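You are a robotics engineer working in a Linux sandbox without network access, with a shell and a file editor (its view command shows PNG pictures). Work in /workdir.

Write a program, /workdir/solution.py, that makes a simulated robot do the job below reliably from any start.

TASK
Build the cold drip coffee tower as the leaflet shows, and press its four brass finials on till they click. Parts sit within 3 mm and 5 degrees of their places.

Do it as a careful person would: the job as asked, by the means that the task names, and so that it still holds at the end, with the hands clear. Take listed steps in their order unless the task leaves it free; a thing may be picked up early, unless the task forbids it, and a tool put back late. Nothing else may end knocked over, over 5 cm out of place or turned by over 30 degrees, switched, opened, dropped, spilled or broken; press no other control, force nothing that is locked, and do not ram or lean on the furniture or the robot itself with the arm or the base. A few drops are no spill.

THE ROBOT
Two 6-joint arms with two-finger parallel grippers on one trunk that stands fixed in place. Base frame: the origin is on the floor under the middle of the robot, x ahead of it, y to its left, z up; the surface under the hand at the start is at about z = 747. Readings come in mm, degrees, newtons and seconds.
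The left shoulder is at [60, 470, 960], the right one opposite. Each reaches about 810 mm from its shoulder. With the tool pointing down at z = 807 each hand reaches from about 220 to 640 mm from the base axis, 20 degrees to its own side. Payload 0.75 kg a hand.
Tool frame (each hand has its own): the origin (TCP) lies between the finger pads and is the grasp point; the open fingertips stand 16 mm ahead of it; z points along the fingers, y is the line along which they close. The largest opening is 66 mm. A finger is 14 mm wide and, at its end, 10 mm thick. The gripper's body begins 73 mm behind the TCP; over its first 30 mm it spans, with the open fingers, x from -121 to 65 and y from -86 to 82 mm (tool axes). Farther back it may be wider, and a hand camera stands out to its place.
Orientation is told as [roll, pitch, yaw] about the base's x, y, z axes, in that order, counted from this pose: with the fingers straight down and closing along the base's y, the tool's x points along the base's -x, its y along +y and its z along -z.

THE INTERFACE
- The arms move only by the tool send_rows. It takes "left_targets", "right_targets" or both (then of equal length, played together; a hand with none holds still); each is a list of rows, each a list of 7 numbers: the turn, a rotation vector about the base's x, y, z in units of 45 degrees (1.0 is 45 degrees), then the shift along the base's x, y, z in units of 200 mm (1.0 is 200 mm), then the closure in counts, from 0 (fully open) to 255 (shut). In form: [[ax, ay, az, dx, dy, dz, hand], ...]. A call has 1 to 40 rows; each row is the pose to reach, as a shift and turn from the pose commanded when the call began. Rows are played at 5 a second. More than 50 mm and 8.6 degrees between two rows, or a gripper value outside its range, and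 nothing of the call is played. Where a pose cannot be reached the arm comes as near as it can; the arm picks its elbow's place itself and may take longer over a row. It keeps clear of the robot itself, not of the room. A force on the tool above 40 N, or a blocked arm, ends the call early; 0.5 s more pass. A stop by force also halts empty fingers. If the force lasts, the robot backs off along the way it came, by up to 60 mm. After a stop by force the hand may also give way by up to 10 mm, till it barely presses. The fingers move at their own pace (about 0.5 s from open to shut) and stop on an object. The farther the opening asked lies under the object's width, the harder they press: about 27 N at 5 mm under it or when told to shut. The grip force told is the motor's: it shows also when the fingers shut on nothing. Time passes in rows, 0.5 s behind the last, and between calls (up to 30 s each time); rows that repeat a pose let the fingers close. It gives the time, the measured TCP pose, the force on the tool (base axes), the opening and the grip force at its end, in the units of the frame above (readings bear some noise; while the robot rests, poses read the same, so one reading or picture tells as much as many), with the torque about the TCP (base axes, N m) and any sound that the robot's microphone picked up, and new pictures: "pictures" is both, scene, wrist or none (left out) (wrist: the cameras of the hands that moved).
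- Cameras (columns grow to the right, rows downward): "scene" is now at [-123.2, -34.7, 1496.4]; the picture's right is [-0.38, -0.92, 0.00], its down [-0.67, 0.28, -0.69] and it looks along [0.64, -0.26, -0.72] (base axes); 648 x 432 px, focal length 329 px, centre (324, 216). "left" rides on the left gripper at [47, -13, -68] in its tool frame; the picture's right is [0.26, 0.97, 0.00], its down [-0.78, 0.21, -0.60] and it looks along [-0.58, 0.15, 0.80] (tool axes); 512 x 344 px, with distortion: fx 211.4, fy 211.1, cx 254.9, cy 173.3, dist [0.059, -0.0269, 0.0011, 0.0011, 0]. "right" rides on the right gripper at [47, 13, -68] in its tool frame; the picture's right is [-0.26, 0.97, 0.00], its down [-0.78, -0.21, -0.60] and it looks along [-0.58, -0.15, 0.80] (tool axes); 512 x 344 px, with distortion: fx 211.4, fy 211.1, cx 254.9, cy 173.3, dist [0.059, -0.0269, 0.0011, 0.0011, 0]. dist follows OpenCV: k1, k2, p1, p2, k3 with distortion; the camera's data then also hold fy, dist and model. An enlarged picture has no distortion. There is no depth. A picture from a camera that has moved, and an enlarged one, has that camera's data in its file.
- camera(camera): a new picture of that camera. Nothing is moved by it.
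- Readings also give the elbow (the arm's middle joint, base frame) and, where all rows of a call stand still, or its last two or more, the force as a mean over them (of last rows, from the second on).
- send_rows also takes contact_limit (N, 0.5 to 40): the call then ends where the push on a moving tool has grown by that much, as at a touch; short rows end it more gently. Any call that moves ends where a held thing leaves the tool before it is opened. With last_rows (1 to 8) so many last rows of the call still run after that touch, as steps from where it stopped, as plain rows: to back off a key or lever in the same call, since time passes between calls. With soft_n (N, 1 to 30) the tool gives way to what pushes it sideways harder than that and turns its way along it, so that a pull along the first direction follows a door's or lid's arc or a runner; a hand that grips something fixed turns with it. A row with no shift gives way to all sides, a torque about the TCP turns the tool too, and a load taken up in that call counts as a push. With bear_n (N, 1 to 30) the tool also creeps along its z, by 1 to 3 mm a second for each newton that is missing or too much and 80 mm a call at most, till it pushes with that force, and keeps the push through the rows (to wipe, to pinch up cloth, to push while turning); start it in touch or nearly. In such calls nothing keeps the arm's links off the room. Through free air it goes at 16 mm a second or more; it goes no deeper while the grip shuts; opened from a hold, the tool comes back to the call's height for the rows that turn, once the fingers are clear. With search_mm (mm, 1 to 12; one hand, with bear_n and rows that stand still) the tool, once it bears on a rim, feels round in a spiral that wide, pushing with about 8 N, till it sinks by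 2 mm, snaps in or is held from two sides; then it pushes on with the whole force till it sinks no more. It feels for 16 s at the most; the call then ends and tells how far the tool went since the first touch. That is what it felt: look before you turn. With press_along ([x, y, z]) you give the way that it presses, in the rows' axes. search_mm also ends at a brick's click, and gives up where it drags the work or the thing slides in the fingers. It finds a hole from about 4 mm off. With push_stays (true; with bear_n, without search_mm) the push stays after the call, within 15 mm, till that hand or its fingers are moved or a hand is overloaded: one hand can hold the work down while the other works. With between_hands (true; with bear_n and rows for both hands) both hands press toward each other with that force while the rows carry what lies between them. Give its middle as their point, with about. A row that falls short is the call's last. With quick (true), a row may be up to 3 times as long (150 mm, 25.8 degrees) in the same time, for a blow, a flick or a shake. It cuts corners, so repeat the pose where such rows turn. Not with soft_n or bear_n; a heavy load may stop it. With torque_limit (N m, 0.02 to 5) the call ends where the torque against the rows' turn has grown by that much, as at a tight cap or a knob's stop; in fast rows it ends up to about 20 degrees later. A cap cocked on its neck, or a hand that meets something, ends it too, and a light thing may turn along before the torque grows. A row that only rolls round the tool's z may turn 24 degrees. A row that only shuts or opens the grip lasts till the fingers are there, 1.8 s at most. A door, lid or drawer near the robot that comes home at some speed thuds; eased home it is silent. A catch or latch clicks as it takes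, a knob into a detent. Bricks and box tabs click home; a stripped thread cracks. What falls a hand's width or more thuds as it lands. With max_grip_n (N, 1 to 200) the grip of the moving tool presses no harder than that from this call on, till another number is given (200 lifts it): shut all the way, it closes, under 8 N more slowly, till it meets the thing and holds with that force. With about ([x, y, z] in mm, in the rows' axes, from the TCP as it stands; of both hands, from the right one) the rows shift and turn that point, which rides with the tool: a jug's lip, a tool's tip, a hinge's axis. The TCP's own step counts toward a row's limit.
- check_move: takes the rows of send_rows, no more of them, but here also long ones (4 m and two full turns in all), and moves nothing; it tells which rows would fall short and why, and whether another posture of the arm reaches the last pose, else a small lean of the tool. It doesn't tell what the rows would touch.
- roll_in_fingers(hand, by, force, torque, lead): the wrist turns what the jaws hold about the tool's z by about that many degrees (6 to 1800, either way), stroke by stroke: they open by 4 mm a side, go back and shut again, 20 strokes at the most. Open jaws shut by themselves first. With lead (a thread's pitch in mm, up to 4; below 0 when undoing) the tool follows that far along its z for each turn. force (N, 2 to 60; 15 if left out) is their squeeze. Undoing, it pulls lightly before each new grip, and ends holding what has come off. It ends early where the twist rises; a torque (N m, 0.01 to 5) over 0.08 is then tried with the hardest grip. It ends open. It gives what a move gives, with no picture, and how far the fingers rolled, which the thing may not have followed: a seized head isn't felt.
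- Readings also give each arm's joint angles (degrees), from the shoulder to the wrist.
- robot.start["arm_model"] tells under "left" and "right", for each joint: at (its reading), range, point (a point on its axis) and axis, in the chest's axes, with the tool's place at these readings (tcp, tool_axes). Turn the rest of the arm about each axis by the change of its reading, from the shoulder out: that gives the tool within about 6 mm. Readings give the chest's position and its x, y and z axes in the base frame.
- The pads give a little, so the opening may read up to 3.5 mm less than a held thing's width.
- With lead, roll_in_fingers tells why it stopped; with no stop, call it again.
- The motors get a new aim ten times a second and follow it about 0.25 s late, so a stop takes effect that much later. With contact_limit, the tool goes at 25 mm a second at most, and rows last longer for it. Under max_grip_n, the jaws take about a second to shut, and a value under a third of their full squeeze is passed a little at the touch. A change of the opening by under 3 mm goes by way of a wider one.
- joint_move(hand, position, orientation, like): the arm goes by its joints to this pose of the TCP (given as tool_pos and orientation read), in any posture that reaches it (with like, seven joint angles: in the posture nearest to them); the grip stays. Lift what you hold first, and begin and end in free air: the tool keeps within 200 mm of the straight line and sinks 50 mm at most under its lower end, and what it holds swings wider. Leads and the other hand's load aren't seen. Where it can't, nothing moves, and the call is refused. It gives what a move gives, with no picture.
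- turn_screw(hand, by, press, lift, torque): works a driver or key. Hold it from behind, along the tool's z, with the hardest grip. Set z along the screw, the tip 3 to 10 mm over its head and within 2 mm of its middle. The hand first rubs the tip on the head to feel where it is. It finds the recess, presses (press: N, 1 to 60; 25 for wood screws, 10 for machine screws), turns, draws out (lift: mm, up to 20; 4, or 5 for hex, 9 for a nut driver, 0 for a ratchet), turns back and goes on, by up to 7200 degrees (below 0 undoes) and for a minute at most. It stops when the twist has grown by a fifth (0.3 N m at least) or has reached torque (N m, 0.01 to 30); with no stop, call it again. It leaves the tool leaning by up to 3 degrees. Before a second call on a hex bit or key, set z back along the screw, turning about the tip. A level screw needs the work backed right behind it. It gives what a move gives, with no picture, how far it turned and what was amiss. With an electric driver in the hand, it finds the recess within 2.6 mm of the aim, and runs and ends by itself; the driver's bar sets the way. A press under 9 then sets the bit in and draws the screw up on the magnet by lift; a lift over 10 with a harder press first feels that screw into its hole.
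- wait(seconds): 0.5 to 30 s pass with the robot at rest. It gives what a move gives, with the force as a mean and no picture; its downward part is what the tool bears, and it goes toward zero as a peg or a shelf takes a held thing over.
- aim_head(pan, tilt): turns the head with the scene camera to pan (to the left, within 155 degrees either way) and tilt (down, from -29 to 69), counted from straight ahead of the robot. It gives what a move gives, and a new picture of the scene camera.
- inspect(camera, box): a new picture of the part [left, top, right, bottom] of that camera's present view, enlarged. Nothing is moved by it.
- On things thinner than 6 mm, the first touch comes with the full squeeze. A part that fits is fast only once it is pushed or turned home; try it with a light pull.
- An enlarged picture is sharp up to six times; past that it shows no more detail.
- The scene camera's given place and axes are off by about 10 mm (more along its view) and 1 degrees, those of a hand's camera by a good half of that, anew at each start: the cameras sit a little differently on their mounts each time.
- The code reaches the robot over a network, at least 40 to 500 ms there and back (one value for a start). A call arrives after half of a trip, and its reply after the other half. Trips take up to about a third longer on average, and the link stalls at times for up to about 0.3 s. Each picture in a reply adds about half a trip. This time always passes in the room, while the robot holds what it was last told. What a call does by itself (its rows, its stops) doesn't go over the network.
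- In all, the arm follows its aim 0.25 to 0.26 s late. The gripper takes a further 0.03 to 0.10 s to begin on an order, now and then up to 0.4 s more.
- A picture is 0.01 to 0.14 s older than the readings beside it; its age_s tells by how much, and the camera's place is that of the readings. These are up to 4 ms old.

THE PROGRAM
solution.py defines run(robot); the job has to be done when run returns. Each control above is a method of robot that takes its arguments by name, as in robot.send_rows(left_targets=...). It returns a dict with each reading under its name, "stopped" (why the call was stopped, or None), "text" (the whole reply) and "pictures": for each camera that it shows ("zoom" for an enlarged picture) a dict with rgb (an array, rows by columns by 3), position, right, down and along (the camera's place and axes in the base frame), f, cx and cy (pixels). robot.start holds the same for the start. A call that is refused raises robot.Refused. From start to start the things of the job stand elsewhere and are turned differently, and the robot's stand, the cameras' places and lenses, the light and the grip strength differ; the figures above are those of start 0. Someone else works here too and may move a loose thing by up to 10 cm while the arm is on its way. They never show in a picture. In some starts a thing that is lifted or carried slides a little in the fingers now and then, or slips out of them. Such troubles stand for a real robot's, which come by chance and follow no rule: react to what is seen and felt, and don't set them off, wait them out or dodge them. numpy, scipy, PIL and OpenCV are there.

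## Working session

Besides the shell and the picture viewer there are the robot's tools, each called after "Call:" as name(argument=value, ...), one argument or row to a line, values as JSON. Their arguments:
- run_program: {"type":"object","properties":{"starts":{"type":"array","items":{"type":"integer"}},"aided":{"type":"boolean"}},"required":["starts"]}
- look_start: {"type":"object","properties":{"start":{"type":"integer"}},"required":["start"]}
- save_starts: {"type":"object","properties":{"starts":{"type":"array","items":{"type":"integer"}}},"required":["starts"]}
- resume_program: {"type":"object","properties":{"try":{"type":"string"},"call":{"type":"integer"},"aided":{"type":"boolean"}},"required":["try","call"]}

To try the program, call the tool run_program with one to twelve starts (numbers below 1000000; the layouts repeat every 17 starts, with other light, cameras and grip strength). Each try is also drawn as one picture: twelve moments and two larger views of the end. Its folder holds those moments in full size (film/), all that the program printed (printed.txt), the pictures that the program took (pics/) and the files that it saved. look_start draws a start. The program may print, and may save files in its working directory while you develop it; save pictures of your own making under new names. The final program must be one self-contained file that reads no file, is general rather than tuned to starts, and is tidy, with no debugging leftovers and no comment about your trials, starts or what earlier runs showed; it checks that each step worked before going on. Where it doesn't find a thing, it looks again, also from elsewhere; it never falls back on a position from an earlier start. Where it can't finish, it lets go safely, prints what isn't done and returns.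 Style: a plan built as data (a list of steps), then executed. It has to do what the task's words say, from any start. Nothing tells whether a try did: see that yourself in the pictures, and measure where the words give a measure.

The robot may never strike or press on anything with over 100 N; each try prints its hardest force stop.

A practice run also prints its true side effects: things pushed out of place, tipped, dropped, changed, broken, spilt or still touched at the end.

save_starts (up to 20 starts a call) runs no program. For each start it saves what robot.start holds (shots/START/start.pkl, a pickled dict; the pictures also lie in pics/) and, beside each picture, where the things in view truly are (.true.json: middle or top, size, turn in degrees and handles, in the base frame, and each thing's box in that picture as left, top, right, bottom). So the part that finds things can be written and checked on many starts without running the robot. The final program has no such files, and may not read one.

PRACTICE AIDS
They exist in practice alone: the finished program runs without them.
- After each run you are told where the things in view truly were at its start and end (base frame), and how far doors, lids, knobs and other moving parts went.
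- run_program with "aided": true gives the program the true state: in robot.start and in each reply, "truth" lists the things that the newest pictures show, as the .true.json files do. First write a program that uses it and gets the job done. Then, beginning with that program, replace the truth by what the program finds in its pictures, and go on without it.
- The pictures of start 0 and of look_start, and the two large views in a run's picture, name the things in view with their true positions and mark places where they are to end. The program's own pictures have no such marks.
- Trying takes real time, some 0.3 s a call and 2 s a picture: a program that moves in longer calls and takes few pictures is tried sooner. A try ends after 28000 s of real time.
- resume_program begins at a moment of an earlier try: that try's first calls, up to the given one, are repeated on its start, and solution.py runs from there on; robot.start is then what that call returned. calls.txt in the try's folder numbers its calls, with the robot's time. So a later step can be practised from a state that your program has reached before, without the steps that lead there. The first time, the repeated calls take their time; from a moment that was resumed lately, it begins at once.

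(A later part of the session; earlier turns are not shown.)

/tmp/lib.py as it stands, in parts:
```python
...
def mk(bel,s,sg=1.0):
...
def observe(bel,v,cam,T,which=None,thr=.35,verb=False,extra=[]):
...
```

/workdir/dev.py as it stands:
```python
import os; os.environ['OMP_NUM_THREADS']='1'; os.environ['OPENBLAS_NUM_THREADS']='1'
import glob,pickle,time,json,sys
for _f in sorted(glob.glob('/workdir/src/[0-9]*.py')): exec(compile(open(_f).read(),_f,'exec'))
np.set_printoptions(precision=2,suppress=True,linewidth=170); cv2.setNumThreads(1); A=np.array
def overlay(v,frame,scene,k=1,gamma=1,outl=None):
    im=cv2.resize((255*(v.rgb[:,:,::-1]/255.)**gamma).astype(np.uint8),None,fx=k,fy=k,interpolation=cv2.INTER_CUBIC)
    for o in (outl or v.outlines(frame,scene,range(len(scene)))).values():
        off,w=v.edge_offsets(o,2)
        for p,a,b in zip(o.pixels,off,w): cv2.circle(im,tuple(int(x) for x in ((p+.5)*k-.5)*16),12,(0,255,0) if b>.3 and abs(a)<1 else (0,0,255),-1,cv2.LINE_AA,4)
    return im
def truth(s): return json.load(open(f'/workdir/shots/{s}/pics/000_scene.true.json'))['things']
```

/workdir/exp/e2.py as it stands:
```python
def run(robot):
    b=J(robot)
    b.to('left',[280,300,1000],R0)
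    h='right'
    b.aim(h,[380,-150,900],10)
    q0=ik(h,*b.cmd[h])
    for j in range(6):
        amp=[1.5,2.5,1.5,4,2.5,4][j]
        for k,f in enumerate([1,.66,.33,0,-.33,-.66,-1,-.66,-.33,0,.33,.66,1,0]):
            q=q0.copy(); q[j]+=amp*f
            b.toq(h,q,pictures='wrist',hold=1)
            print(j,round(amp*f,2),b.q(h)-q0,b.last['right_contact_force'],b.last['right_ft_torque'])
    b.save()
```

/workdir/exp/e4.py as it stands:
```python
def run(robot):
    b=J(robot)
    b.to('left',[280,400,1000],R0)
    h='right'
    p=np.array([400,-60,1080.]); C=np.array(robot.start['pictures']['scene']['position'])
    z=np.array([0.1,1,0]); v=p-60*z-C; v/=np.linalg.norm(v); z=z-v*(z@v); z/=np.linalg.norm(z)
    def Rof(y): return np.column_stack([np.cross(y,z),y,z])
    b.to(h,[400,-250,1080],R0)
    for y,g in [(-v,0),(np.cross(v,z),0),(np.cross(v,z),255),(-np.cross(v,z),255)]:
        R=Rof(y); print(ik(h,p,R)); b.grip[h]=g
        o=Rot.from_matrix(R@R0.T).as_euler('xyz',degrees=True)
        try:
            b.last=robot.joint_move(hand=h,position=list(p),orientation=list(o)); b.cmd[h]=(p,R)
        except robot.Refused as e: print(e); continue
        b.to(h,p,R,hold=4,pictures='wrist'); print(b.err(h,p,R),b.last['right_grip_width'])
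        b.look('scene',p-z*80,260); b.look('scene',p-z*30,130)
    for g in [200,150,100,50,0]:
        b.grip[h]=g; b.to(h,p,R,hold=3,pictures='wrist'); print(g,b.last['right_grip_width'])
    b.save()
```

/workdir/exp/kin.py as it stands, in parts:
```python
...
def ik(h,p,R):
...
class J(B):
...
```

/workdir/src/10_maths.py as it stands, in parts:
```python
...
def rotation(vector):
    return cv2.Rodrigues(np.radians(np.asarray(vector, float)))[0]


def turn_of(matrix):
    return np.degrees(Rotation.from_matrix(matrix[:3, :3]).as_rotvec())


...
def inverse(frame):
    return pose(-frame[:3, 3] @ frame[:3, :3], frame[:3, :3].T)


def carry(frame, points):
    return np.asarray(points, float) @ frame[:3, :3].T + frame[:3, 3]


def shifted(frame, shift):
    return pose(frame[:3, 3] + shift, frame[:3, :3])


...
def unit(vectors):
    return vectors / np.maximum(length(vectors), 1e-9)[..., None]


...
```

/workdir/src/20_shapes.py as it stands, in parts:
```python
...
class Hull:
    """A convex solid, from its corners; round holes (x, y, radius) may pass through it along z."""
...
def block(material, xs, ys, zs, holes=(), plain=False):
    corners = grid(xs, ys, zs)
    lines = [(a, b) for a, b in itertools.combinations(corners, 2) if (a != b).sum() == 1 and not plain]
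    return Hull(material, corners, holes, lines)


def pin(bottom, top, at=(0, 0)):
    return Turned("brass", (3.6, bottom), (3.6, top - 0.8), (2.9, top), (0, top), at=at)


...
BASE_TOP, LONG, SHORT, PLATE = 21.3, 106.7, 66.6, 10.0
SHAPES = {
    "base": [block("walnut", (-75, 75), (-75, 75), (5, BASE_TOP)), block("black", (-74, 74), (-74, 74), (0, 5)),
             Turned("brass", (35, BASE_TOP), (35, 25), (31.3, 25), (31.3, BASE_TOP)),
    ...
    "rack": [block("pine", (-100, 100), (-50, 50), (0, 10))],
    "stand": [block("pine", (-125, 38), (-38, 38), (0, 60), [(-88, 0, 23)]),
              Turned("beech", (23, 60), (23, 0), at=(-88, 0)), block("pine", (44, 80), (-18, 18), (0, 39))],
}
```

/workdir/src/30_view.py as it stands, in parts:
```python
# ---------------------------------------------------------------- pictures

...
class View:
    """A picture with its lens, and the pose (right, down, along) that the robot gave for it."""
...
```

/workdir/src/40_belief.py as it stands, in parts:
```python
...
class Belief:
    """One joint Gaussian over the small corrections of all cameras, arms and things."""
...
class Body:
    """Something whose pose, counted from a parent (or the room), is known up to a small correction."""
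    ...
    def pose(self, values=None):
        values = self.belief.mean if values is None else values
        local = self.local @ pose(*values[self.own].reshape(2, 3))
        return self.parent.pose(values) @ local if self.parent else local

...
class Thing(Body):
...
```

View /workdir/pics/a.png

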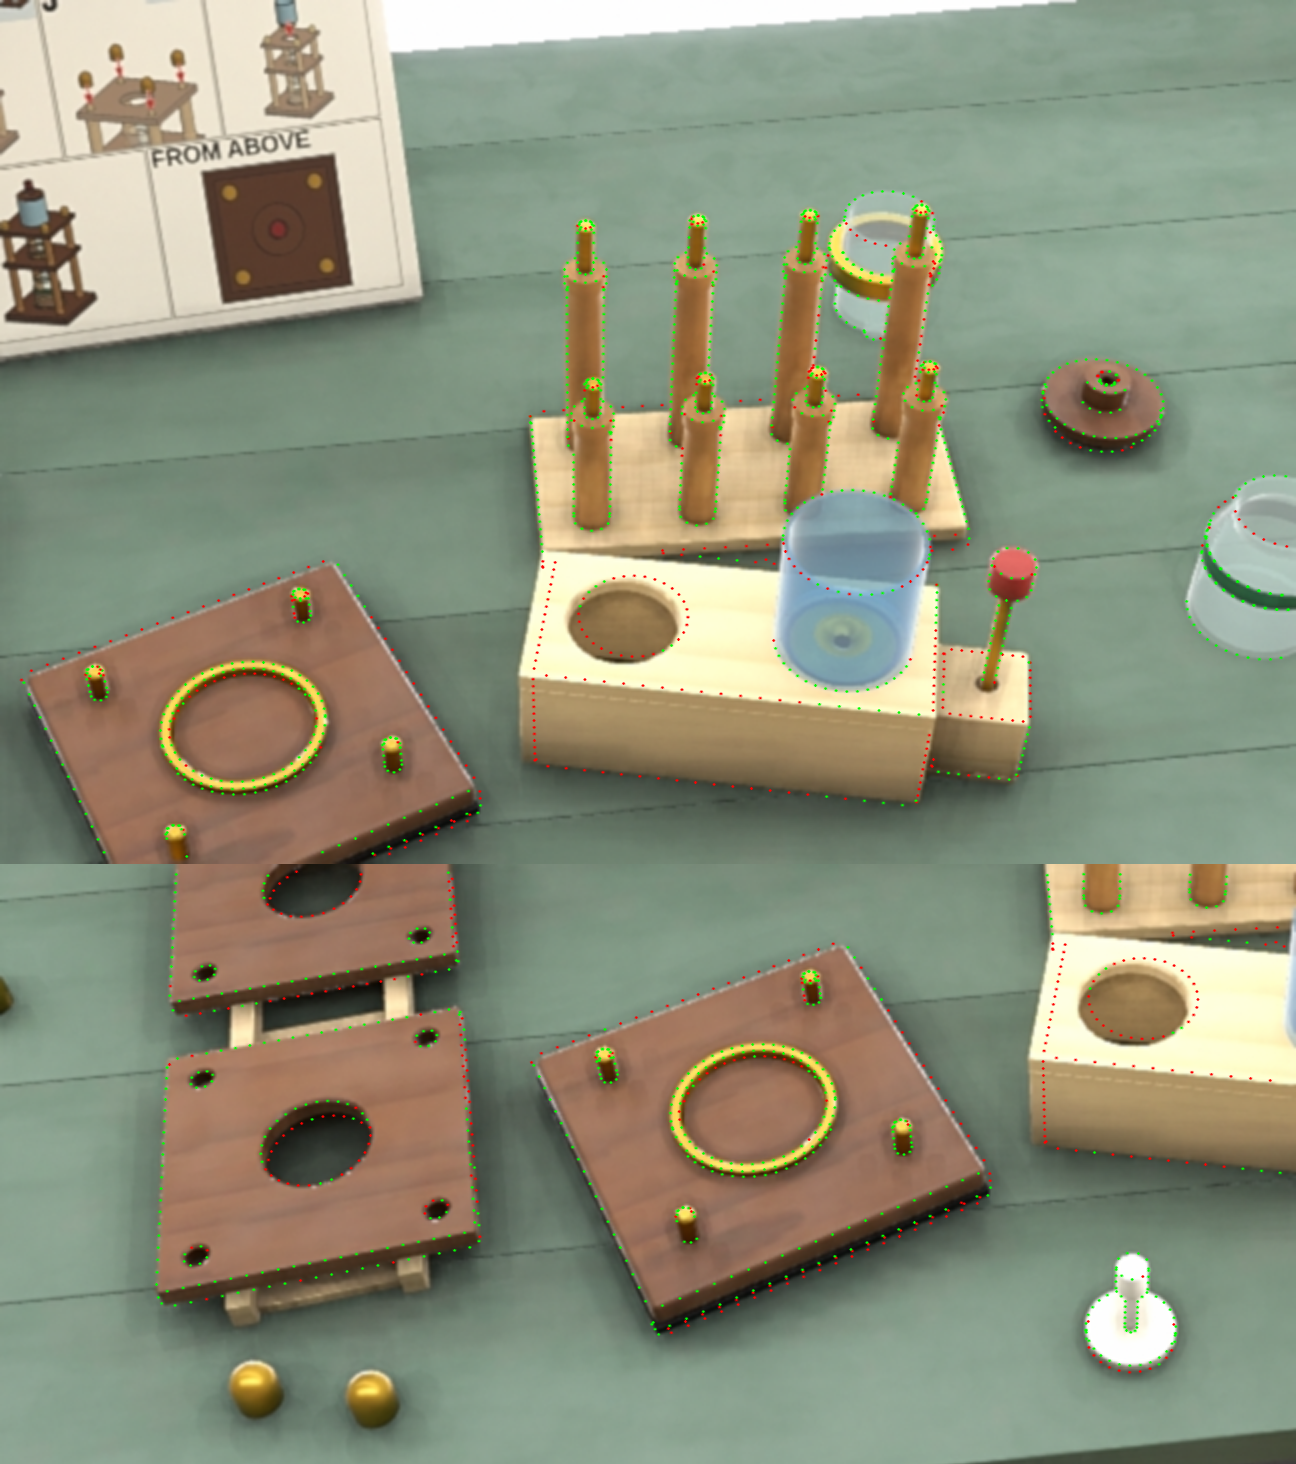

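```bash
cd /workdir; python3 - <<'E'
s=open('src/20_shapes.py').read()
s=s.replace('''def pin(bottom''','''def board(material, half, bottom, top, bevel, holes=()):
    """A square board with a bevel round its top."""
    rings = [np.array([(x, y, z) for x, y in ((r, r), (-r, r), (-r, -r), (r, -r))])
             for r, z in ((half, bottom), (half, top - bevel), (half - bevel, top))]
    lines = [pair for ring in rings[:2] for pair in zip(ring, np.roll(ring, 1, 0))] + list(zip(*rings[:2]))
    return Hull(material, np.vstack(rings), holes, lines)


def fingers(opening):
    """Both fingers in the tool's frame; their sharpest edges are drawn."""
    solids = []
    for side in (-1, 1):
        tip_1, tip_2, tip_3, tip_4, low_1, low_2, bend_1, bend_2, *rear = (np.array([
            (8.6, 0.1, 16), (-1.4, 0.1, 16), (8.6, 1.2, 16), (-1.4, 1.2, 16), (-23, 6, -45), (-23, 20, -45),
            (16.8, 4.1, -25), (16.8, 19.5, -25), (30, 6, -48), (30, 22, -48), (-25, 8, -73), (-25, 22, -73),
            (30, 8, -73), (30, 22, -73)]) + Y * opening / 2) * (1, side, 1)
        solids += [Hull("black", [tip_1, tip_2, tip_3, tip_4, low_1, low_2, bend_1, bend_2],
                        lines=[(tip_1, tip_2), (tip_2, low_1), (tip_3, bend_2), (tip_1, bend_1)]),
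                   Hull("black", [low_1, low_2, bend_1, bend_2, *rear])]
    return solids


def pin(bottom''')
s=s.replace('''block("walnut", (-75, 75), (-75, 75), (5, BASE_TOP)), block("black", (-74, 74), (-74, 74), (0, 5)),''','''board("walnut", 75, 5, BASE_TOP, 2), block("black", (-73, 73), (-73, 73), (0, 5), plain=True),''')
s=s.replace('''block("pine", (-125, 38), (-38, 38), (0, 60), [(-88, 0, 23)])''','''block("pine", (-130, 40), (-38, 38), (0, 60), [(-90, 0, 22)])''').replace('(23, 60), (23, 0), at=(-88, 0)), block("pine", (44, 80)','(22, 60), (22, 0), at=(-90, 0)), block("pine", (40, 80)')
open('src/20_shapes.py','w').write(s)
E
cat >> /tmp/lib.py <<'E'
R0=np.diag([-1.,1,-1])
def tool(r,h): return pose(r[h+'_tool_pos'],Rotation.from_euler('xyz',r[h+'_orientation'],degrees=True).as_matrix()@R0)
def joints(r,h): return A(r[h+'_joint angles'])[[0,1,3,4,5,6]]*({'left':A([-1,1,1,-1,1,-1.]),'right':1}[h])
E
cat > /tmp/a.py <<'E'
exec(open('/tmp/lib.py').read())
s=int(sys.argv[1]); L=pickle.load(open(f'runs/008_start{s}/log.pkl','rb'))
V=[View('scene',e[-1]['pictures']['zoom']) for e in L if e[0]=='zoom']
bel=Belief(); T=mk(bel,s,.4); cam=Body(bel,V[0].given,[8,8,15,1,1,1]); t0=time.time()
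W=[i for i,t in enumerate(T) if t.kind not in('rack','stand')]
for v in [V[i] for i in (5,1,6,2,4,7,0,3)]: observe(bel,v,cam,T,W)
del V
W=[0,9,10]+[i for i in W if i not in (0,9,10) and T[i].kind not in ('lid','carafe','chamber','filter','jar','needle')]
out={}; ims=[]
for h in HANDS:
    E=[e for e in L if e[0]=='to' and e[1]==h and h in e[-1]['pictures']]
    hand=Body(bel,np.eye(4),[0]*6); v=View(h,E[0][-1]['pictures'][h]); m0=inverse(tool(E[0][-1],h))@v.given
    mount=Body(bel,m0,[3.5,3.5,8,.4,.4,.4],hand); F=Thing(bel,'lid',np.eye(4),[0]*6,hand)
    for e in (E[3],E[10],E[2],E[20],E[30]):
        v=View(h,e[-1]['pictures'][h]); F.solids=fingers(e[-1][h+'_grip_width']); hand.local=tool(e[-1],h)
        q=observe(bel,v,mount,[F],thr=.2); print(h,'%.2f'%q[0],bel.mean[mount.own])
    mt=inverse(hand.pose())@mount.pose(); hand.local=np.eye(4); wc=Body(bel,np.eye(4),[1]*6); last=np.eye(4); out[h]=[]
    for k,e in enumerate(E[4:]):
        r=e[-1]; v=View(h,r['pictures'][h]); tl=tool(r,h); ht=Body(bel,tl@last,[6,6,6,3,3,3] if k==0 else [3,3,3,1.5,1.5,1.5]) if k==0 else ht
        ht.put(tl@last,[6,6,6,4,4,4] if k==0 else [3,3,3,2,2,2]); wc.put(mt,[0]*6,ht)
        fg=fingers(r[h+'_grip_width']); cov=bel.covariance.copy()
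        q=observe(bel,v,wc,T,W,extra=[Placed(fg,ht.pose())],thr=.3)
        ht.put(ht.pose(),[1,1,1,.3,.3,.3]); q=observe(bel,v,wc,T,W,extra=[Placed(fg,ht.pose())],thr=.3)
        ok=np.mean(list(q.values())) if q else 0; d=inverse(tl)@ht.pose()
        if ok>.35: last=d; out[h].append((tl,joints(r,h),ht.pose(),bel.covariance[np.ix_(ht.own,ht.own)].copy(),e[2],r[h+'_contact_force'],r[h+'_ft_torque']))
        if k%6==0 or ok<=.35: print(k,len(q),'%.2f'%ok,joints(r,h).round(0),d[:3,3].round(1),turn_of(d).round(1),np.sqrt(np.diag(bel.covariance)[ht.own]))
        if k in(3,12,25): ims.append(overlay(v,wc.pose(),[Placed(t.solids,t.pose()) for t in T]+[Placed(fg,ht.pose())],1,.7))
pickle.dump(out,open(f'/tmp/kin{s}.pkl','wb')); print(time.time()-t0)
cv2.imwrite(f'pics/a{s}.png',np.vstack([np.hstack(ims[:3]),np.hstack(ims[3:])]))
E
(python3 /tmp/a.py 0 > /tmp/o0 2>&1 &  python3 /tmp/a.py 1 > /tmp/o1 2>&1; wait); cat /tmp/o0 /tmp/o1
```

```text
left 0.63 [ 2.36 -1.04 -6.68 -0.2   0.15 -0.31]
left 0.70 [ 3.16 -0.51 -8.23 -0.21 -0.07 -0.16]
left 0.69 [ 3.3  -0.45 -8.52 -0.21 -0.12 -0.17]
left 0.71 [ 3.28 -0.49 -8.44 -0.23 -0.12 -0.19]
left 0.71 [ 3.26 -0.53 -8.37 -0.24 -0.12 -0.2 ]
0 3 0.49 [-17. -29. 128.  -2.  58.  14.] [ 0.1 -0.7 -1.1] [ 0.3 -1.3  1.2] [0.74 0.73 0.8  0.1  0.12 0.1 ]
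6 5 0.45 [-53.  -3. 114.   6.  51. -19.] [-0.  -3.5 -2.8] [ 0.8 -0.8  1.2] [0.46 0.57 0.59 0.11 0.1  0.07]
12 3 0.52 [-46.  17.  90.   7.  56. -28.] [ 1.4 -1.7 -2.2] [ 1.2 -0.9  1.2] [0.52 0.49 0.46 0.12 0.14 0.08]
18 11 0.40 [-42.  27.  57.  -6.  88.  37.] [-1.5 -0.5 -2.5] [ 0.2 -1.2  1.6] [0.46 0.65 0.58 0.12 0.07 0.05]
23 11 0.34 [-36.  -6. 127. -42.  28.  64.] [-1.5  0.7 -4.7] [-0.9 -0.6  1.1] [0.42 0.54 0.46 0.1  0.08 0.07]
24 11 0.37 [-38. -30. 138. -48.  32.  58.] [-2.6  0.5 -4.8] [-0.7 -0.8  1.1] [0.61 0.71 0.63 0.08 0.07 0.09]
30 10 0.43 [-73.  -1. 110.  36.  30. -38.] [-3.6 -2.1 -5.2] [ 1.2 -0.5  0.9] [0.66 0.74 0.59 0.09 0.08 0.07]
35 2 0.31 [-42.  37.  46.   0.  88. -77.] [-3.4  0.  -1.8] [1.5 1.4 1.7] [0.79 0.79 0.67 0.18 0.18 0.19]
right 0.81 [-2.96  2.17 -5.13  0.03 -0.44 -0.31]
right 0.61 [-2.86  2.22 -5.15  0.06 -0.49 -0.31]
right 0.77 [-2.77  2.26 -5.2   0.08 -0.54 -0.31]
right 0.52 [-2.76  2.25 -5.19  0.08 -0.54 -0.31]
right 0.73 [-2.76  2.24 -5.19  0.08 -0.54 -0.32]
0 8 0.55 [ 18. -14. 110.   0.  82. -15.] [-0.7 -4.6 -2.3] [ 1.5  2.9 -5.3] [0.63 0.7  0.66 0.11 0.12 0.09]
6 7 0.50 [ 51. -26. 138.  -6.  35.   4.] [-0.2 -1.6  2.8] [ 1.2  1.6 -6.7] [0.52 0.63 0.46 0.1  0.09 0.06]
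12 11 0.46 [ 35. -37. 138.   6.  44. -12.] [ 2.2 -1.9  2.5] [ 0.7  2.2 -6.6] [0.52 0.63 0.36 0.09 0.09 0.05]
18 10 0.65 [ 48.   8. 103. -12.  50.  35.] [-3.5 -3.1  0.4] [ 1.9  0.7 -6.5] [0.34 0.37 0.23 0.06 0.09 0.04]
24 2 0.58 [50. 18. 92. -6. 37.  5.] [-0.5 -0.3  0.5] [ 1.2  1.7 -6.7] [0.57 0.57 0.55 0.13 0.14 0.11]
30 11 0.61 [ 40.  12.  75.   0.  88. -12.] [ 1.8 -3.  -0.5] [ 1.8  2.3 -5.2] [0.4  0.61 0.3  0.1  0.07 0.05]
35.91383647918701
left 0.54 [-7.94 -1.22 12.26 -0.15 -0.17 -0.17]
left 0.67 [-8.81 -2.29 14.8  -0.23 -0.02 -0.43]
left 0.70 [-8.76 -2.23 14.68 -0.23 -0.02 -0.42]
left 0.67 [-8.81 -2.28 14.74 -0.27 -0.   -0.44]
left 0.75 [-8.83 -2.3  14.77 -0.28  0.   -0.45]
0 3 0.48 [-30. -10. 108.   2.  65.  -6.] [-1.5  0.1 -1.7] [-2.5 -1.3  3.3] [0.71 0.71 0.54 0.12 0.13 0.1 ]
6 11 0.50 [-58.  -3. 103.   1.  65.  -7.] [-2.7 -1.8 -0.8] [-2.6 -1.3  3.2] [0.54 0.53 0.52 0.09 0.07 0.06]
12 11 0.55 [-42.  15.  90.  -1.  72.  31.] [-2.2 -0.3 -1. ] [-3.2  1.   2.8] [0.33 0.39 0.44 0.09 0.05 0.04]
18 9 0.52 [-53.  -4. 109.  -4.  34.  10.] [-5.7 -5.7 -1. ] [-1.1 -0.4  4.2] [0.71 0.75 0.67 0.1  0.1  0.09]
24 8 0.65 [-43.  23.  69.  -7.  60.  16.] [-0.6 -5.4  1.1] [-2.6 -0.3  3.5] [0.72 0.69 0.63 0.1  0.12 0.12]
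30 9 0.59 [-38. -23. 129.  24.  26. -20.] [-3.7 -5.4 -3.5] [-0.3 -1.7  4.3] [0.8  0.76 0.64 0.09 0.1  0.06]
right 0.58 [-0.46 -0.24  4.29 -0.19  0.17  0.26]
right 0.31 [-0.4  -0.41  4.38 -0.26  0.15  0.36]
right 0.41 [-0.76 -0.07  4.14 -0.22  0.29  0.29]
right 0.24 [-0.82 -0.08  4.12 -0.22  0.34  0.26]
right 0.48 [-0.84 -0.08  4.12 -0.22  0.36  0.24]
0 8 0.20 [ 21. -21. 126.   1.  74.   4.] [13.7 -3.  -3.5] [ 0.7  2.8 -1. ] [0.95 0.89 0.91 0.19 0.14 0.14]
6 5 0.60 [ 44.  19.  82.  17.  54. -42.] [ -2.5   2.4 -12.9] [ 1.6 -2.2  3.9] [0.45 0.61 0.37 0.11 0.07 0.08]
12 10 0.60 [ 25.   2.  95.  10.  68. -28.] [  2.4   1.1 -12.3] [ 0.6 -2.7  3.6] [0.51 0.56 0.47 0.09 0.09 0.08]
18 3 0.51 [ 47.   4. 112.  53.  26. -63.] [  1.4   0.7 -12.5] [ 2.8 -1.5  3.8] [0.65 0.75 0.66 0.11 0.1  0.11]
24 7 0.61 [62. 32. 57. -5. 72. 20.] [  2.4   8.4 -12.9] [-1.4 -2.4  3.6] [0.5  0.57 0.48 0.09 0.09 0.06]
30 10 0.60 [ 46.  16.  94. -12.  33.  20.] [  2.9   6.3 -15.7] [-1.1 -2.6  3.8] [0.41 0.42 0.23 0.07 0.09 0.05]
39.294251918792725
```

View /workdir/pics/a1.png

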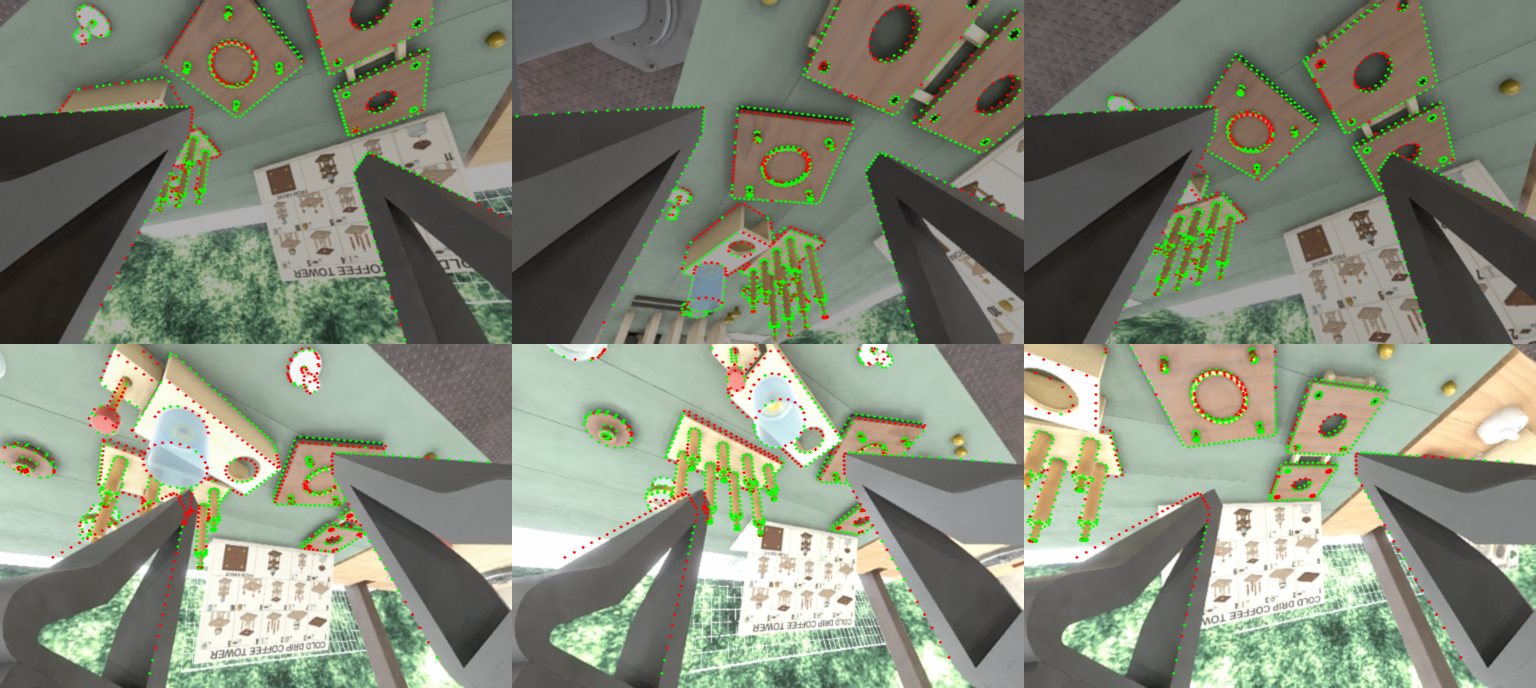

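```bash
cd /workdir; python3 /tmp/a.py 4 > /tmp/o4 2>&1; tail -16 /tmp/o4
```

```text
12 10 0.44 [-55. -10. 116.  14.  35. -12.] [ 2.1  2.6 -1.5] [0.7 0.8 0.7] [0.68 0.73 0.57 0.1  0.09 0.07]
18 10 0.53 [-55.  29.  64.  -0.  85.  -4.] [ 2.2  0.4 -0.5] [2.1 0.5 2. ] [0.47 0.45 0.56 0.1  0.09 0.06]
24 8 0.56 [-61.  17.  96. -11.  24.  20.] [ 2.2  3.  -4. ] [0.5 0.  0.5] [0.78 0.74 0.63 0.11 0.1  0.11]
30 10 0.44 [-23. -28. 140. -38.  28.  57.] [-1.8  3.1 -4. ] [ 0.4 -0.5  0.5] [0.55 0.67 0.52 0.09 0.07 0.08]
right 0.63 [ 4.94  2.77  5.8  -0.14 -0.83  0.19]
right 0.66 [ 5.28  2.74  5.94 -0.11 -1.07  0.21]
right 0.42 [ 5.25  3.04  5.88  0.06 -1.13  0.3 ]
right 0.57 [ 5.37  3.01  5.9   0.06 -1.19  0.29]
right 0.45 [ 5.44  2.97  5.91  0.04 -1.24  0.27]
0 4 0.56 [ 20. -34. 126.  -3.  63.  14.] [  6.4  -2.  -11.9] [-2.7  1.6  2.3] [0.88 0.77 0.78 0.1  0.12 0.1 ]
6 10 0.47 [ 52. -18. 132. -29.  22.  48.] [  8.7 -11.4 -12.1] [0.6 1.2 3.4] [0.72 0.66 0.45 0.09 0.11 0.07]
12 6 0.65 [ 13.   1.  99.   2.  72. -12.] [  5.5  -3.4 -12. ] [-3.9  0.1  1.8] [0.77 0.65 0.66 0.09 0.13 0.11]
18 10 0.51 [ 29. -11. 125.   6.  36.  -2.] [  6.   -7.  -12.9] [-1.8  0.7  3.4] [0.66 0.55 0.49 0.08 0.11 0.07]
24 5 0.33 [58. 11. 84.  0. 78. 14.] [  8.4  -5.9 -13.6] [-2.9  1.6  1.5] [0.74 0.84 0.86 0.14 0.11 0.12]
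30 9 0.60 [46. 16. 85.  0. 78. 42.] [  6.1  -6.6 -13.4] [-2.2  2.7  1.6] [0.57 0.57 0.52 0.08 0.12 0.09]
39.668800592422485
```

```bash
cd /workdir; cat > /tmp/k.py <<'E'
exec(open('/tmp/lib.py').read())
SH={'left':A([60,470,960.]),'right':A([60,-470,960.])}
def chain(h,q):
    R=np.eye(3); p=SH[h]; ax=[];pt=[];com=[]
    for a,ang,link in zip((Z,Y,Y,X,Y,X),q-[0,0,90,0,0,0],([0,0,0],[59.55,0,300],[200,0,0],[100,0,0],[70,0,0],[129.7,0,0])):
        R=R@rotation(a*ang); ax.append(R@a); pt.append(p); com.append(p+R@link*.6); p=p+R@link
    return A(ax),A(pt),A(com),pose(p,R@rotation([0,-90,0])@R0)
def feats(h,q):
    ax,pt,com,T=chain(h,q); R=T[:3,:3]; p=T[:3,3]
    tw=lambda a,o:np.r_[np.cross(a,p-o)*np.pi/180@R,a@R]
    Jc=A([tw(a,o) for a,o in zip(ax,pt)]); F={}
    m=[0,.8,.6,.25,.4,.8]; com[5]=carry(T,[-20,0,-90])
    M=[sum(np.cross(com[j]-pt[i],[0,0,-9.81*m[j]]) for j in range(i,6))/1000 for i in range(6)]; tau=[M[i]@ax[i] for i in range(6)]
    for i in range(6):
        F[f'tool{i}']=np.eye(6)[i]; F[f'off{i}']=Jc[i]; F[f'gain{i}']=Jc[i]*q[i]/57
        for n in (1,2): F[f's{n}_{i}']=Jc[i]*np.sin(n*np.radians(q[i])); F[f'c{n}_{i}']=Jc[i]*np.cos(n*np.radians(q[i]))
        F[f'tau{i}']=Jc[i]*tau[i]
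        F[f'play{i}']=Jc[i]*np.tanh(tau[i]/.03)
    for i in range(3): F[f'bp{i}']=np.r_[R[i],0,0,0]; F[f'br{i}']=tw(np.eye(3)[i],SH[h]); F[f'wr{i}']=np.r_[0,0,0,R[i]]; F[f'ar{i}']=np.r_[0,0,0,rotation([0,0,q[0]])[:,i]@R]; F[f'ap{i}']=np.r_[rotation([0,0,q[0]])[:,i]@R,0,0,0]
    F['L1']=np.r_[unit(pt[2]-pt[1])@R,0,0,0]; F['L2']=np.r_[ax[3]@R,0,0,0]
    return F,tau
D={}
for s in (0,1,4):
    o=pickle.load(open(f'/tmp/kin{s}.pkl','rb'))
    for h in HANDS:
        E=o[h]; y=A([np.r_[(inverse(e[0])@e[2])[:3,3],turn_of(inverse(e[0])@e[2])] for e in E]); D[s,h]=(y,[feats(h,e[1])[0] for e in E],E)
Wt=1/A([.4,.4,.4,.08,.08,.08])
def fit(k,names):
    y,F,E=D[k]; Jm=A([[f[n] for n in names] for f in F]).transpose(0,2,1); w=np.ones(len(y))
    for it in range(4):
        Aw=(Jm*Wt[:,None]*w[:,None,None]).reshape(-1,len(names)); x=np.linalg.solve(Aw.T@Aw+np.eye(len(names))*.01,Aw.T@(y*Wt*w[:,None]).ravel()); r=y-Jm@x
        e=np.sqrt(((r*Wt)**2).mean(1)); w=np.minimum(1,1.5*np.median(e)/e)**2
    return x,r,np.mean(np.minimum(e,2*np.median(e))**2)
if __name__=='__main__':
  names=[f'tool{i}' for i in range(6)]+['bp0','bp1','bp2','br2']; alln=list(D[0,'left'][1][0])
  for it in range(16):
    c=[fit(k,names) for k in D]; print(names[-1],A([np.sqrt(e[2]) for e in c]),np.median(abs(np.vstack([e[1] for e in c])),0)*1.48)
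    sc={n:sum(np.log(fit(k,names+[n])[2]) for k in D) for n in alln if n not in names}; o=sorted(sc,key=sc.get); names.append(o[0]); print('    next',[(n,round(float(sc[n]),1)) for n in o[:4]])
E
python3 /tmp/k.py
```

```text
br2 [ 4.04  6.56 10.02  9.87  6.39 10.16] [1.75 2.23 1.52 0.93 0.78 0.44]
    next [('off3', 16.9), ('c1_3', 17.3), ('c2_3', 18.1), ('ar0', 19.6)]
off3 [3.67 4.39 3.45 9.75 2.18 4.01] [0.93 1.37 1.26 0.62 0.23 0.09]
    next [('off4', 8.0), ('play4', 8.0), ('s1_4', 10.9), ('s2_4', 12.0)]
off4 [1.57 1.96 1.91 2.04 2.02 2.21] [0.81 0.85 0.95 0.14 0.15 0.09]
    next [('br0', 7.6), ('tau1', 7.6), ('off1', 7.6), ('play1', 7.6)]
br0 [1.56 1.8  1.78 1.99 2.01 2.2 ] [0.7  0.74 0.7  0.13 0.15 0.09]
    next [('wr0', 7.2), ('off2', 7.3), ('play2', 7.3), ('c2_1', 7.4)]
wr0 [1.49 1.66 1.74 1.96 2.02 2.19] [0.71 0.79 0.74 0.13 0.14 0.07]
    next [('off2', 6.9), ('play2', 6.9), ('tau2', 7.0), ('gain2', 7.0)]
off2 [1.47 1.55 1.69 1.93 1.96 2.2 ] [0.67 0.77 0.71 0.14 0.14 0.08]
    next [('br1', 6.7), ('c2_1', 6.8), ('wr1', 6.8), ('c1_1', 6.8)]
br1 [1.48 1.53 1.66 1.92 1.86 2.15] [0.64 0.78 0.71 0.14 0.13 0.07]
    next [('off1', 6.5), ('play1', 6.5), ('c1_1', 6.5), ('ar0', 6.6)]
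off1 [1.47 1.53 1.64 1.91 1.78 2.07] [0.7  0.74 0.69 0.12 0.13 0.06]
    next [('ar0', 6.4), ('c2_1', 6.4), ('c1_1', 6.4), ('L2', 6.5)]
ar0 [1.48 1.55 1.55 1.88 1.78 2.02] [0.65 0.73 0.69 0.12 0.12 0.07]
    next [('ap1', 6.2), ('ar1', 6.3), ('tau3', 6.3), ('c2_1', 6.3)]
ap1 [1.45 1.55 1.55 1.88 1.78 1.95] [0.66 0.71 0.69 0.12 0.13 0.07]
    next [('c2_1', 6.2), ('c1_1', 6.2), ('ar1', 6.2), ('ap0', 6.2)]
c2_1 [1.45 1.55 1.51 1.9  1.78 1.92] [0.67 0.71 0.68 0.12 0.12 0.07]
    next [('ar1', 6.1), ('s2_4', 6.1), ('ap0', 6.1), ('s2_0', 6.1)]
ar1 [1.45 1.53 1.49 1.86 1.78 1.91] [0.65 0.71 0.67 0.12 0.12 0.07]
    next [('tau3', 6.0), ('ap0', 6.0), ('gain2', 6.0), ('L1', 6.0)]
tau3 [1.44 1.51 1.48 1.85 1.77 1.9 ] [0.63 0.75 0.66 0.12 0.12 0.07]
    next [('L1', 6.0), ('s2_4', 6.0), ('s2_2', 6.0), ('c1_2', 6.0)]
L1 [1.42 1.51 1.48 1.87 1.76 1.87] [0.56 0.71 0.66 0.12 0.12 0.07]
    next [('wr2', 5.9), ('ar2', 5.9), ('s2_1', 5.9), ('s1_1', 5.9)]
wr2 [1.42 1.52 1.46 1.83 1.76 1.86] [0.55 0.68 0.66 0.12 0.12 0.07]
    next [('wr1', 5.8), ('s2_0', 5.8), ('c1_1', 5.8), ('tau1', 5.8)]
wr1 [1.39 1.5  1.47 1.78 1.77 1.87] [0.54 0.67 0.64 0.12 0.13 0.07]
    next [('s2_0', 5.7), ('c2_3', 5.7), ('c1_3', 5.7), ('L2', 5.7)]
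```

```bash
cd /workdir; cat > /tmp/k2.py <<'E'
__name__='x'; exec(open('/tmp/k.py').read())
from scipy.optimize import least_squares
def model(h,q,x):
    T=chain(h,q+np.r_[x[9:14],0])[3]; return shifted(pose(SH[h])@pose([0,0,0],[x[14],x[15],0])@pose(-SH[h])@T,x[6:9])@pose(x[:3],x[3:6])
for k,(y,F,E) in D.items():
    Ls=[np.linalg.cholesky(np.linalg.inv(e[3]+np.diag([.1]*3+[.03]*3)**2)) for e in E]
    def raw(x):
        d=[inverse(model(k[1],e[1],x))@e[2] for e in E]; return A([np.r_[m[:3,3],turn_of(m)] for m in d])
    s=least_squares(lambda x:np.r_[np.concatenate([r@L for r,L in zip(raw(x),Ls)]),x[:3]/10,x[6:9]/10,x[14:]/.05],np.zeros(16),loss='soft_l1'); r=raw(s.x)
    print(k,'tool',s.x[:6],'base',s.x[6:9],'off',s.x[9:14],'res',np.median(abs(r),0)*1.48)
    if k in((0,'right'),(1,'left')):
        for e,d,f in sorted(zip(E,r,F),key=lambda t:t[0][1][3])[::2]: print('   ',e[1].round(0),d)
E
python3 /tmp/k2.py
```

```text
(0, 'left') tool [-0.96  0.58  1.08  0.19  0.13  1.78] base [-5.28  1.66  0.46] off [ 0.24 -0.25  0.07 -0.63 -1.11] res [0.6  0.57 0.96 0.13 0.14 0.09]
(0, 'right') tool [-0.74  0.39  0.21 -0.11  0.24 -4.36] base [ 4.29  2.05 -1.43] off [ 0.68 -0.21 -0.3  -2.38  1.95] res [0.71 0.59 0.66 0.14 0.17 0.07]
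    [ 61. -39. 140. -40.  51.  73.] [ 1.35  0.89  0.14  0.24 -0.16  0.04]
    [ 54.  19.  94. -27.  29.  43.] [-0.5  -0.04 -1.2   0.1   0.21 -0.14]
    [ 42.  -6. 124. -22.  21.  18.] [ 0.48 -0.11  0.66 -0.05 -0.12 -0.01]
    [ 71.  11.  95. -16.  50.  43.] [-1.54  2.44 -1.08  0.32  0.36 -0.04]
    [ 60.  -4. 119. -15.  29.  18.] [-0.46  0.39 -0.91  0.09  0.23 -0.05]
    [ 48.   8. 103. -12.  50.  35.] [ 0.02 -0.46 -0.27 -0.07  0.13 -0.16]
    [53. 13. 90. -7. 56. 16.] [-0.7  -0.25 -0.69 -0.07  0.13 -0.07]
    [ 44. -17. 136.  -7.  26.   7.] [ 0.16  0.8   0.05  0.08 -0.06 -0.03]
    [50. 18. 92. -6. 37.  5.] [-0.02  0.24 -0.99  0.19  0.06  0.02]
    [ 44. -20. 122.  -1.  63.  11.] [ 0.29  1.47  0.75  0.12 -0.07  0.05]
    [44. 37. 45. -0. 93. 42.] [ 0.16 -0.41  0.56  0.08  0.01 -0.03]
    [ 40.  12.  75.   0.  88. -12.] [ 0.33  0.5  -0.04  0.16 -0.1   0.04]
    [ 49. -15. 118.   0.  33. -10.] [-2.73  0.37 -2.32  0.19  0.3  -0.2 ]
    [ 27. -12. 116.   1.  46. -13.] [ 0.47  0.16  0.36 -0.09 -0.   -0.05]
    [ 56. -19. 136.   2.  24. -14.] [-0.85  0.52 -1.54 -0.22  0.12  0.09]
    [ 45.  13.  81.   3.  76. -16.] [-0.33 -0.   -0.46  0.04  0.04  0.04]
    [ 35. -37. 138.   6.  44. -12.] [ 0.11  0.5   0.15  0.07 -0.04  0.07]
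    [ 35. -14. 126.  15.  42. -32.] [-0.37 -0.27  0.   -0.1   0.06  0.09]
(1, 'left') tool [-0.15 -0.54  0.04  0.    0.06  0.72] base [-4.58  0.84 -0.03] off [-1.12  0.37 -0.63  3.21 -0.69] res [0.94 0.6  0.84 0.14 0.19 0.08]
    [-14. -29. 138. -32.  40.  45.] [ 0.2  -1.25 -0.38 -0.2   0.09  0.1 ]
    [-42. -11. 126. -28.  36.  46.] [ 0.7   0.51 -0.19  0.11 -0.13 -0.01]
    [-47.  14.  96. -16.  41.  21.] [ 0.04  0.19 -0.43  0.1  -0.09  0.06]
    [-24. -15. 126. -12.  31.  21.] [-0.33 -0.1  -1.71 -0.09  0.14 -0.03]
    [-31.  -6.  99.  -6.  67.  25.] [-0.63  0.01  0.27 -0.04  0.03 -0.05]
    [-53.  -4. 109.  -4.  34.  10.] [-2.05  0.76  0.3   0.1   0.17 -0.21]
    [-33.  -3. 103.  -1.  72.  55.] [-0.64 -0.06 -0.34  0.13  0.18 -0.02]
    [-43.  21.  82.  -1.  76.  43.] [-0.15  0.03 -1.24  0.04  0.18 -0.08]
    [-42.  16.  80.  -1.  81.  -1.] [ 0.29 -0.17  0.52 -0.2  -0.14 -0.06]
    [-41.  19.  87.  -0.  73.  72.] [-2.57 -2.56 -4.08 -0.43  1.05  0.02]
    [-64.  22.  62.  -0.  92. -26.] [ 0.67 -0.4   0.72 -0.07 -0.07  0.03]
    [-60.  24.  61.   0.  95. -75.] [ 0.94  1.44 -0.17  0.11 -0.12  0.09]
    [-58.  -3. 103.   1.  65.  -7.] [ 0.38 -0.2   0.76 -0.01 -0.09  0.01]
    [-37.   4.  99.   2.  60. -15.] [ 0.18  0.23 -0.38  0.23  0.01  0.11]
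    [-37.   0. 102.   2.  54.   5.] [-0.76  0.44 -0.13  0.17  0.06  0.21]
    [-58.  -9. 117.   6.  37. -13.] [-0.86  0.4  -1.38  0.07  0.04 -0.01]
    [-47.   4.  94.   7.  70. -29.] [-0.31 -0.42 -0.04 -0.08 -0.04  0.03]
    [-45.   9. 102.  13.  42. -37.] [ 0.35  0.77  0.33  0.03 -0.14 -0.02]
(1, 'right') tool [ 4.99 -2.43 -9.37 -0.02  0.04  3.14] base [-10.8    1.78   1.76] off [-0.33 -0.14  0.25  0.59 -2.85] res [0.74 1.13 0.81 0.18 0.13 0.1 ]
(4, 'left') tool [-0.83  0.28  0.14  0.07  0.01  2.85] base [0.13 2.96 1.27] off [ 0.67  0.26  0.08 -2.25  0.15] res [0.73 0.6  0.69 0.09 0.13 0.05]
(4, 'right') tool [  4.51  -2.85 -13.48  -0.48  -0.12  -0.36] base [ 3.   -1.14 -1.64] off [-1.31  0.09  0.19  3.37  1.1 ] res [0.74 1.23 0.93 0.14 0.12 0.11]
```

```bash
cd /workdir
cat > /tmp/k3.py <<'E'
__name__='x'; exec(open('/tmp/k.py').read())
ns={}; exec(open('exp/base.py').read(),ns); exec(open('exp/kin.py').read(),ns); ik=ns['ik']
rows=[]
for s in (0,1,4):
    L=pickle.load(open(f'runs/008_start{s}/log.pkl','rb'))
    for h in HANDS:
        E=[e for e in L if e[0]=='to' and e[1]==h][5:-1]; prev=None
        for e in E:
            r=e[-1]; T=tool(r,h); q=ik(h,T[:3,3],T[:3,:3]); c=ik(h,*e[2]); ax,pt,com,_=chain(h,q); F=A(r[h+'_mean force']); M=A(r[h+'_ft_torque'])
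            tq=A([a@(M+np.cross(T[:3,3]-o,F)/1000) for a,o in zip(ax,pt)])
            if prev is not None: rows.append((s,h,q,q-c,q-prev,tq,A(feats(h,q)[1])))
            prev=q
    del L
pickle.dump(rows,open('/tmp/servo.pkl','wb'))
for j in range(6):
    print('joint',j)
    for s in (0,1,4):
      for h in HANDS:
        R=[r for r in rows if r[0]==s and r[1]==h and abs(r[4][j])>1.5]; lag=A([r[3][j] for r in R]); sg=np.sign([r[4][j] for r in R]); g=A([r[6][j] for r in R]); tq=A([r[5][j] for r in R])
        M=np.c_[np.ones(len(g)),g,sg,sg*abs(g)] if j in(1,2,4) else np.c_[np.ones(len(g)),g,sg]; x=np.linalg.lstsq(M,lag,rcond=None)[0]; M2=np.c_[np.ones(len(g)),g,lag]; x2=np.linalg.lstsq(M2,tq,rcond=None)[0]
        print('  ',s,h[0],len(R),'lag',x,'%.2f'%np.std(lag-M@x),' torque',x2,'%.3f'%np.std(tq-M2@x2),'g %.1f..%.1f'%(g.min(),g.max()))
E
python3 /tmp/k3.py
```

```text
joint 0
   0 l 33 lag [ 0.3   0.   -0.17] 0.24  torque [-0.2   0.    0.66] 0.381 g 0.0..0.0
   0 r 32 lag [-0.13  0.   -0.11] 0.25  torque [0.05 0.   0.21] 0.330 g 0.0..0.0
   1 l 26 lag [ 0.16  0.   -0.23] 0.18  torque [-0.09  0.    0.21] 0.242 g 0.0..0.0
   1 r 33 lag [-0.34  0.   -0.14] 0.37  torque [ 0.01  0.   -0.19] 0.403 g 0.0..0.0
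   4 l 34 lag [ 0.4   0.   -0.13] 0.25  torque [-0.22  0.    0.53] 0.322 g 0.0..0.0
   4 r 27 lag [-0.09  0.   -0.06] 0.27  torque [0.02 0.   0.1 ] 0.267 g 0.0..0.0
joint 1
   0 l 29 lag [-0.58  0.16 -0.27 -0.1 ] 0.32  torque [ 0.28  0.05 -0.27] 0.696 g 2.6..11.6
   0 r 28 lag [-0.34  0.14 -0.6  -0.06] 0.20  torque [-0.04  0.06 -0.14] 0.874 g 1.8..10.7
   1 l 31 lag [-0.13  0.11 -1.13  0.02] 0.31  torque [-0.29  0.11 -0.1 ] 0.555 g 3.0..10.1
   1 r 31 lag [-0.05  0.18 -0.4  -0.09] 0.48  torque [-0.35  0.13  0.15] 0.841 g 2.7..11.6
   4 l 29 lag [-0.86  0.17 -0.64 -0.04] 0.22  torque [0.17 0.05 0.34] 0.667 g 2.4..10.9
   4 r 30 lag [-0.16  0.1  -0.59 -0.03] 0.30  torque [-0.63  0.16 -0.02] 0.628 g 2.0..10.7
joint 2
   0 l 30 lag [ 1.13 -0.1  -1.29  0.14] 0.45  torque [-9.79  1.55  3.51] 1.792 g 4.8..5.5
   0 r 35 lag [ 1.79 -0.37 -2.53  0.39] 0.29  torque [-10.57   2.21   4.71] 1.618 g 4.9..5.6
   1 l 32 lag [-3.78  0.53  2.12 -0.49] 0.35  torque [14.04 -1.81  4.02] 1.724 g 4.8..5.6
   1 r 30 lag [ 1.91 -0.62 -0.3  -0.01] 0.63  torque [-19.27   4.35   1.86] 2.719 g 4.7..5.5
   4 l 30 lag [-2.8   0.43 -1.19  0.19] 0.35  torque [ 2.62 -0.08  2.89] 2.140 g 4.9..5.6
   4 r 29 lag [-0.43 -0.02  4.64 -0.97] 0.31  torque [0.95 0.29 4.17] 1.259 g 4.9..5.6
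joint 3
   0 l 31 lag [-0.82 -1.46 -0.13] 0.45  torque [ 0.   -0.15 -0.02] 0.145 g -0.4..0.4
   0 r 27 lag [ 0.49 -2.   -0.38] 0.39  torque [-0.02  0.06  0.03] 0.185 g -0.4..0.6
   1 l 24 lag [-0.67  2.1  -0.18] 0.36  torque [-0.05  0.39 -0.07] 0.135 g -0.2..0.4
   1 r 28 lag [1.3  7.63 0.01] 1.03  torque [-0.02  0.41 -0.02] 0.177 g -0.4..0.4
   4 l 28 lag [-0.98  1.96 -0.06] 0.64  torque [-0.03  0.24 -0.05] 0.137 g -0.2..0.5
   4 r 26 lag [ 0.38 -0.03 -0.12] 0.28  torque [-0.01  0.08  0.04] 0.170 g -0.3..0.4
joint 4
   0 l 34 lag [ 0.47 -0.6  -0.91  1.25] 0.49  torque [ 0.04  0.98 -0.81] 1.793 g 0.2..0.7
   0 r 33 lag [ 0.2   0.69  0.09 -0.53] 0.27  torque [ 1.21 -1.6  -0.13] 1.703 g 0.2..0.8
   1 l 34 lag [ 1.37 -0.05 -0.04 -0.4 ] 0.33  torque [ 0.94  0.53 -0.45] 1.799 g 0.0..0.8
   1 r 34 lag [ 2.17  0.25 -0.17  0.48] 0.66  torque [-0.93  3.23  0.23] 1.789 g 0.1..0.7
   4 l 31 lag [ 1.29  0.53 -0.56  0.85] 0.49  torque [ 0.57 -1.62  0.43] 1.383 g 0.2..0.9
   4 r 29 lag [ 0.91  0.01 -0.34  0.24] 0.28  torque [-0.39  3.64 -0.98] 1.216 g 0.1..0.8
joint 5
   0 l 33 lag [ 0.91  3.95 -0.15] 0.64  torque [-0.    0.71  0.  ] 0.041 g -0.0..0.0
   0 r 32 lag [-0.43 45.55 -0.31] 0.41  torque [-0.   -0.97  0.  ] 0.027 g -0.0..0.0
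   1 l 36 lag [ 0.49 29.42 -0.15] 0.57  torque [ 0.01 -0.31 -0.02] 0.040 g -0.0..0.0
   1 r 34 lag [-0.83 30.79 -0.3 ] 2.07  torque [-0.01 -0.38 -0.01] 0.039 g -0.0..0.0
   4 l 35 lag [ 0.63 39.45 -0.31] 0.71  torque [ 0.01 -0.85 -0.  ] 0.041 g -0.0..0.0
   4 r 34 lag [-0.44  5.37 -0.19] 0.47  torque [-0.01 -0.9  -0.  ] 0.028 g -0.0..0.0
```

```bash
cd /workdir; cat > /tmp/k4.py <<'E'
__name__='x'; exec(open('/tmp/k.py').read())
rows=pickle.load(open('/tmp/servo.pkl','rb'))
for s in (0,1,4):
  for h in HANDS:
    R=[r for r in rows if r[0]==s and r[1]==h]; M=[];y=[];J=[]
    for r in R:
        q,lag,dq,g=r[2],r[3],r[4],r[6]; ax,pt,com,T=chain(h,q); Rm=T[:3,:3]
        Jc=A([np.r_[np.cross(a,T[:3,3]-o)*np.pi/180,a@Rm] for a,o in zip(ax,pt)]).T; Ji=np.linalg.inv(Jc)
        for j in range(6):
            if abs(dq[j])<2: continue
            m=np.zeros(18); m[:6]=Ji[j]; m[6+j]=-np.sign(dq[j]); m[12]=g[1]*(j==1); m[13]=g[2]*(j==2); m[14]=g[4]*(j==4); m[15]=g[3]*(j==3); m[16]=-np.sign(dq[j])*(g[1]-7)*(j==1); m[17]=(j==1); M.append(m); y.append(lag[j]); J.append(j)
    M=A(M);y=A(y);J=A(J); w=np.ones(len(y))
    for it in range(5):
        x=np.linalg.solve((M.T*w)@M+np.diag([1e-4]*3+[1e-3]*15),(M.T*w)@y); e=y-M@x; w=1/(1+(e/.15)**2)
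    print(s,h[0],'d',x[:6],'f',x[6:12],'sag',x[12:16].round(3),'fl %.3f c %.2f'%tuple(x[16:]),'res',A([1.48*np.median(abs(e[J==j])) for j in range(6)]))
E
python3 /tmp/k4.py
```

```text
0 l d [-0.64 -0.05  1.55  0.59 -0.37  0.12] f [0.17 0.97 0.53 0.09 0.23 0.07] sag [0.14 0.09 0.49 0.01] fl 0.063 c -0.08 res [0.2  0.15 0.22 0.17 0.17 0.27]
0 r d [ 0.75  0.71  3.14 -0.22 -0.52 -0.15] f [0.12 1.05 0.55 0.26 0.25 0.27] sag [0.13 0.02 1.21 0.05] fl 0.050 c -0.05 res [0.13 0.17 0.24 0.25 0.25 0.37]
1 l d [ 0.82 -0.82  9.38  0.37 -0.38  0.18] f [0.18 0.99 0.47 0.12 0.23 0.15] sag [0.08 0.07 0.01 1.19] fl 0.030 c 0.50 res [0.15 0.18 0.3  0.22 0.24 0.28]
1 r d [-0.44  0.36  5.6  -0.94  0.92  0.09] f [0.12 0.92 0.33 0.21 0.19 0.23] sag [0.1  0.08 0.07 0.45] fl 0.041 c 0.18 res [0.14 0.24 0.36 0.31 0.22 0.25]
4 l d [ 0.13  0.1   9.47  0.6  -0.38  0.07] f [0.12 1.08 0.39 0.2  0.21 0.18] sag [0.19 0.12 0.   0.4 ] fl 0.069 c -0.37 res [0.14 0.16 0.26 0.22 0.3  0.19]
4 r d [-0.1   0.58  6.3  -0.31 -0.43 -0.08] f [0.09 0.83 0.39 0.12 0.21 0.19] sag [ 0.07  0.03  0.51 -0.1 ] fl 0.024 c 0.58 res [0.13 0.13 0.2  0.19 0.11 0.38]
```

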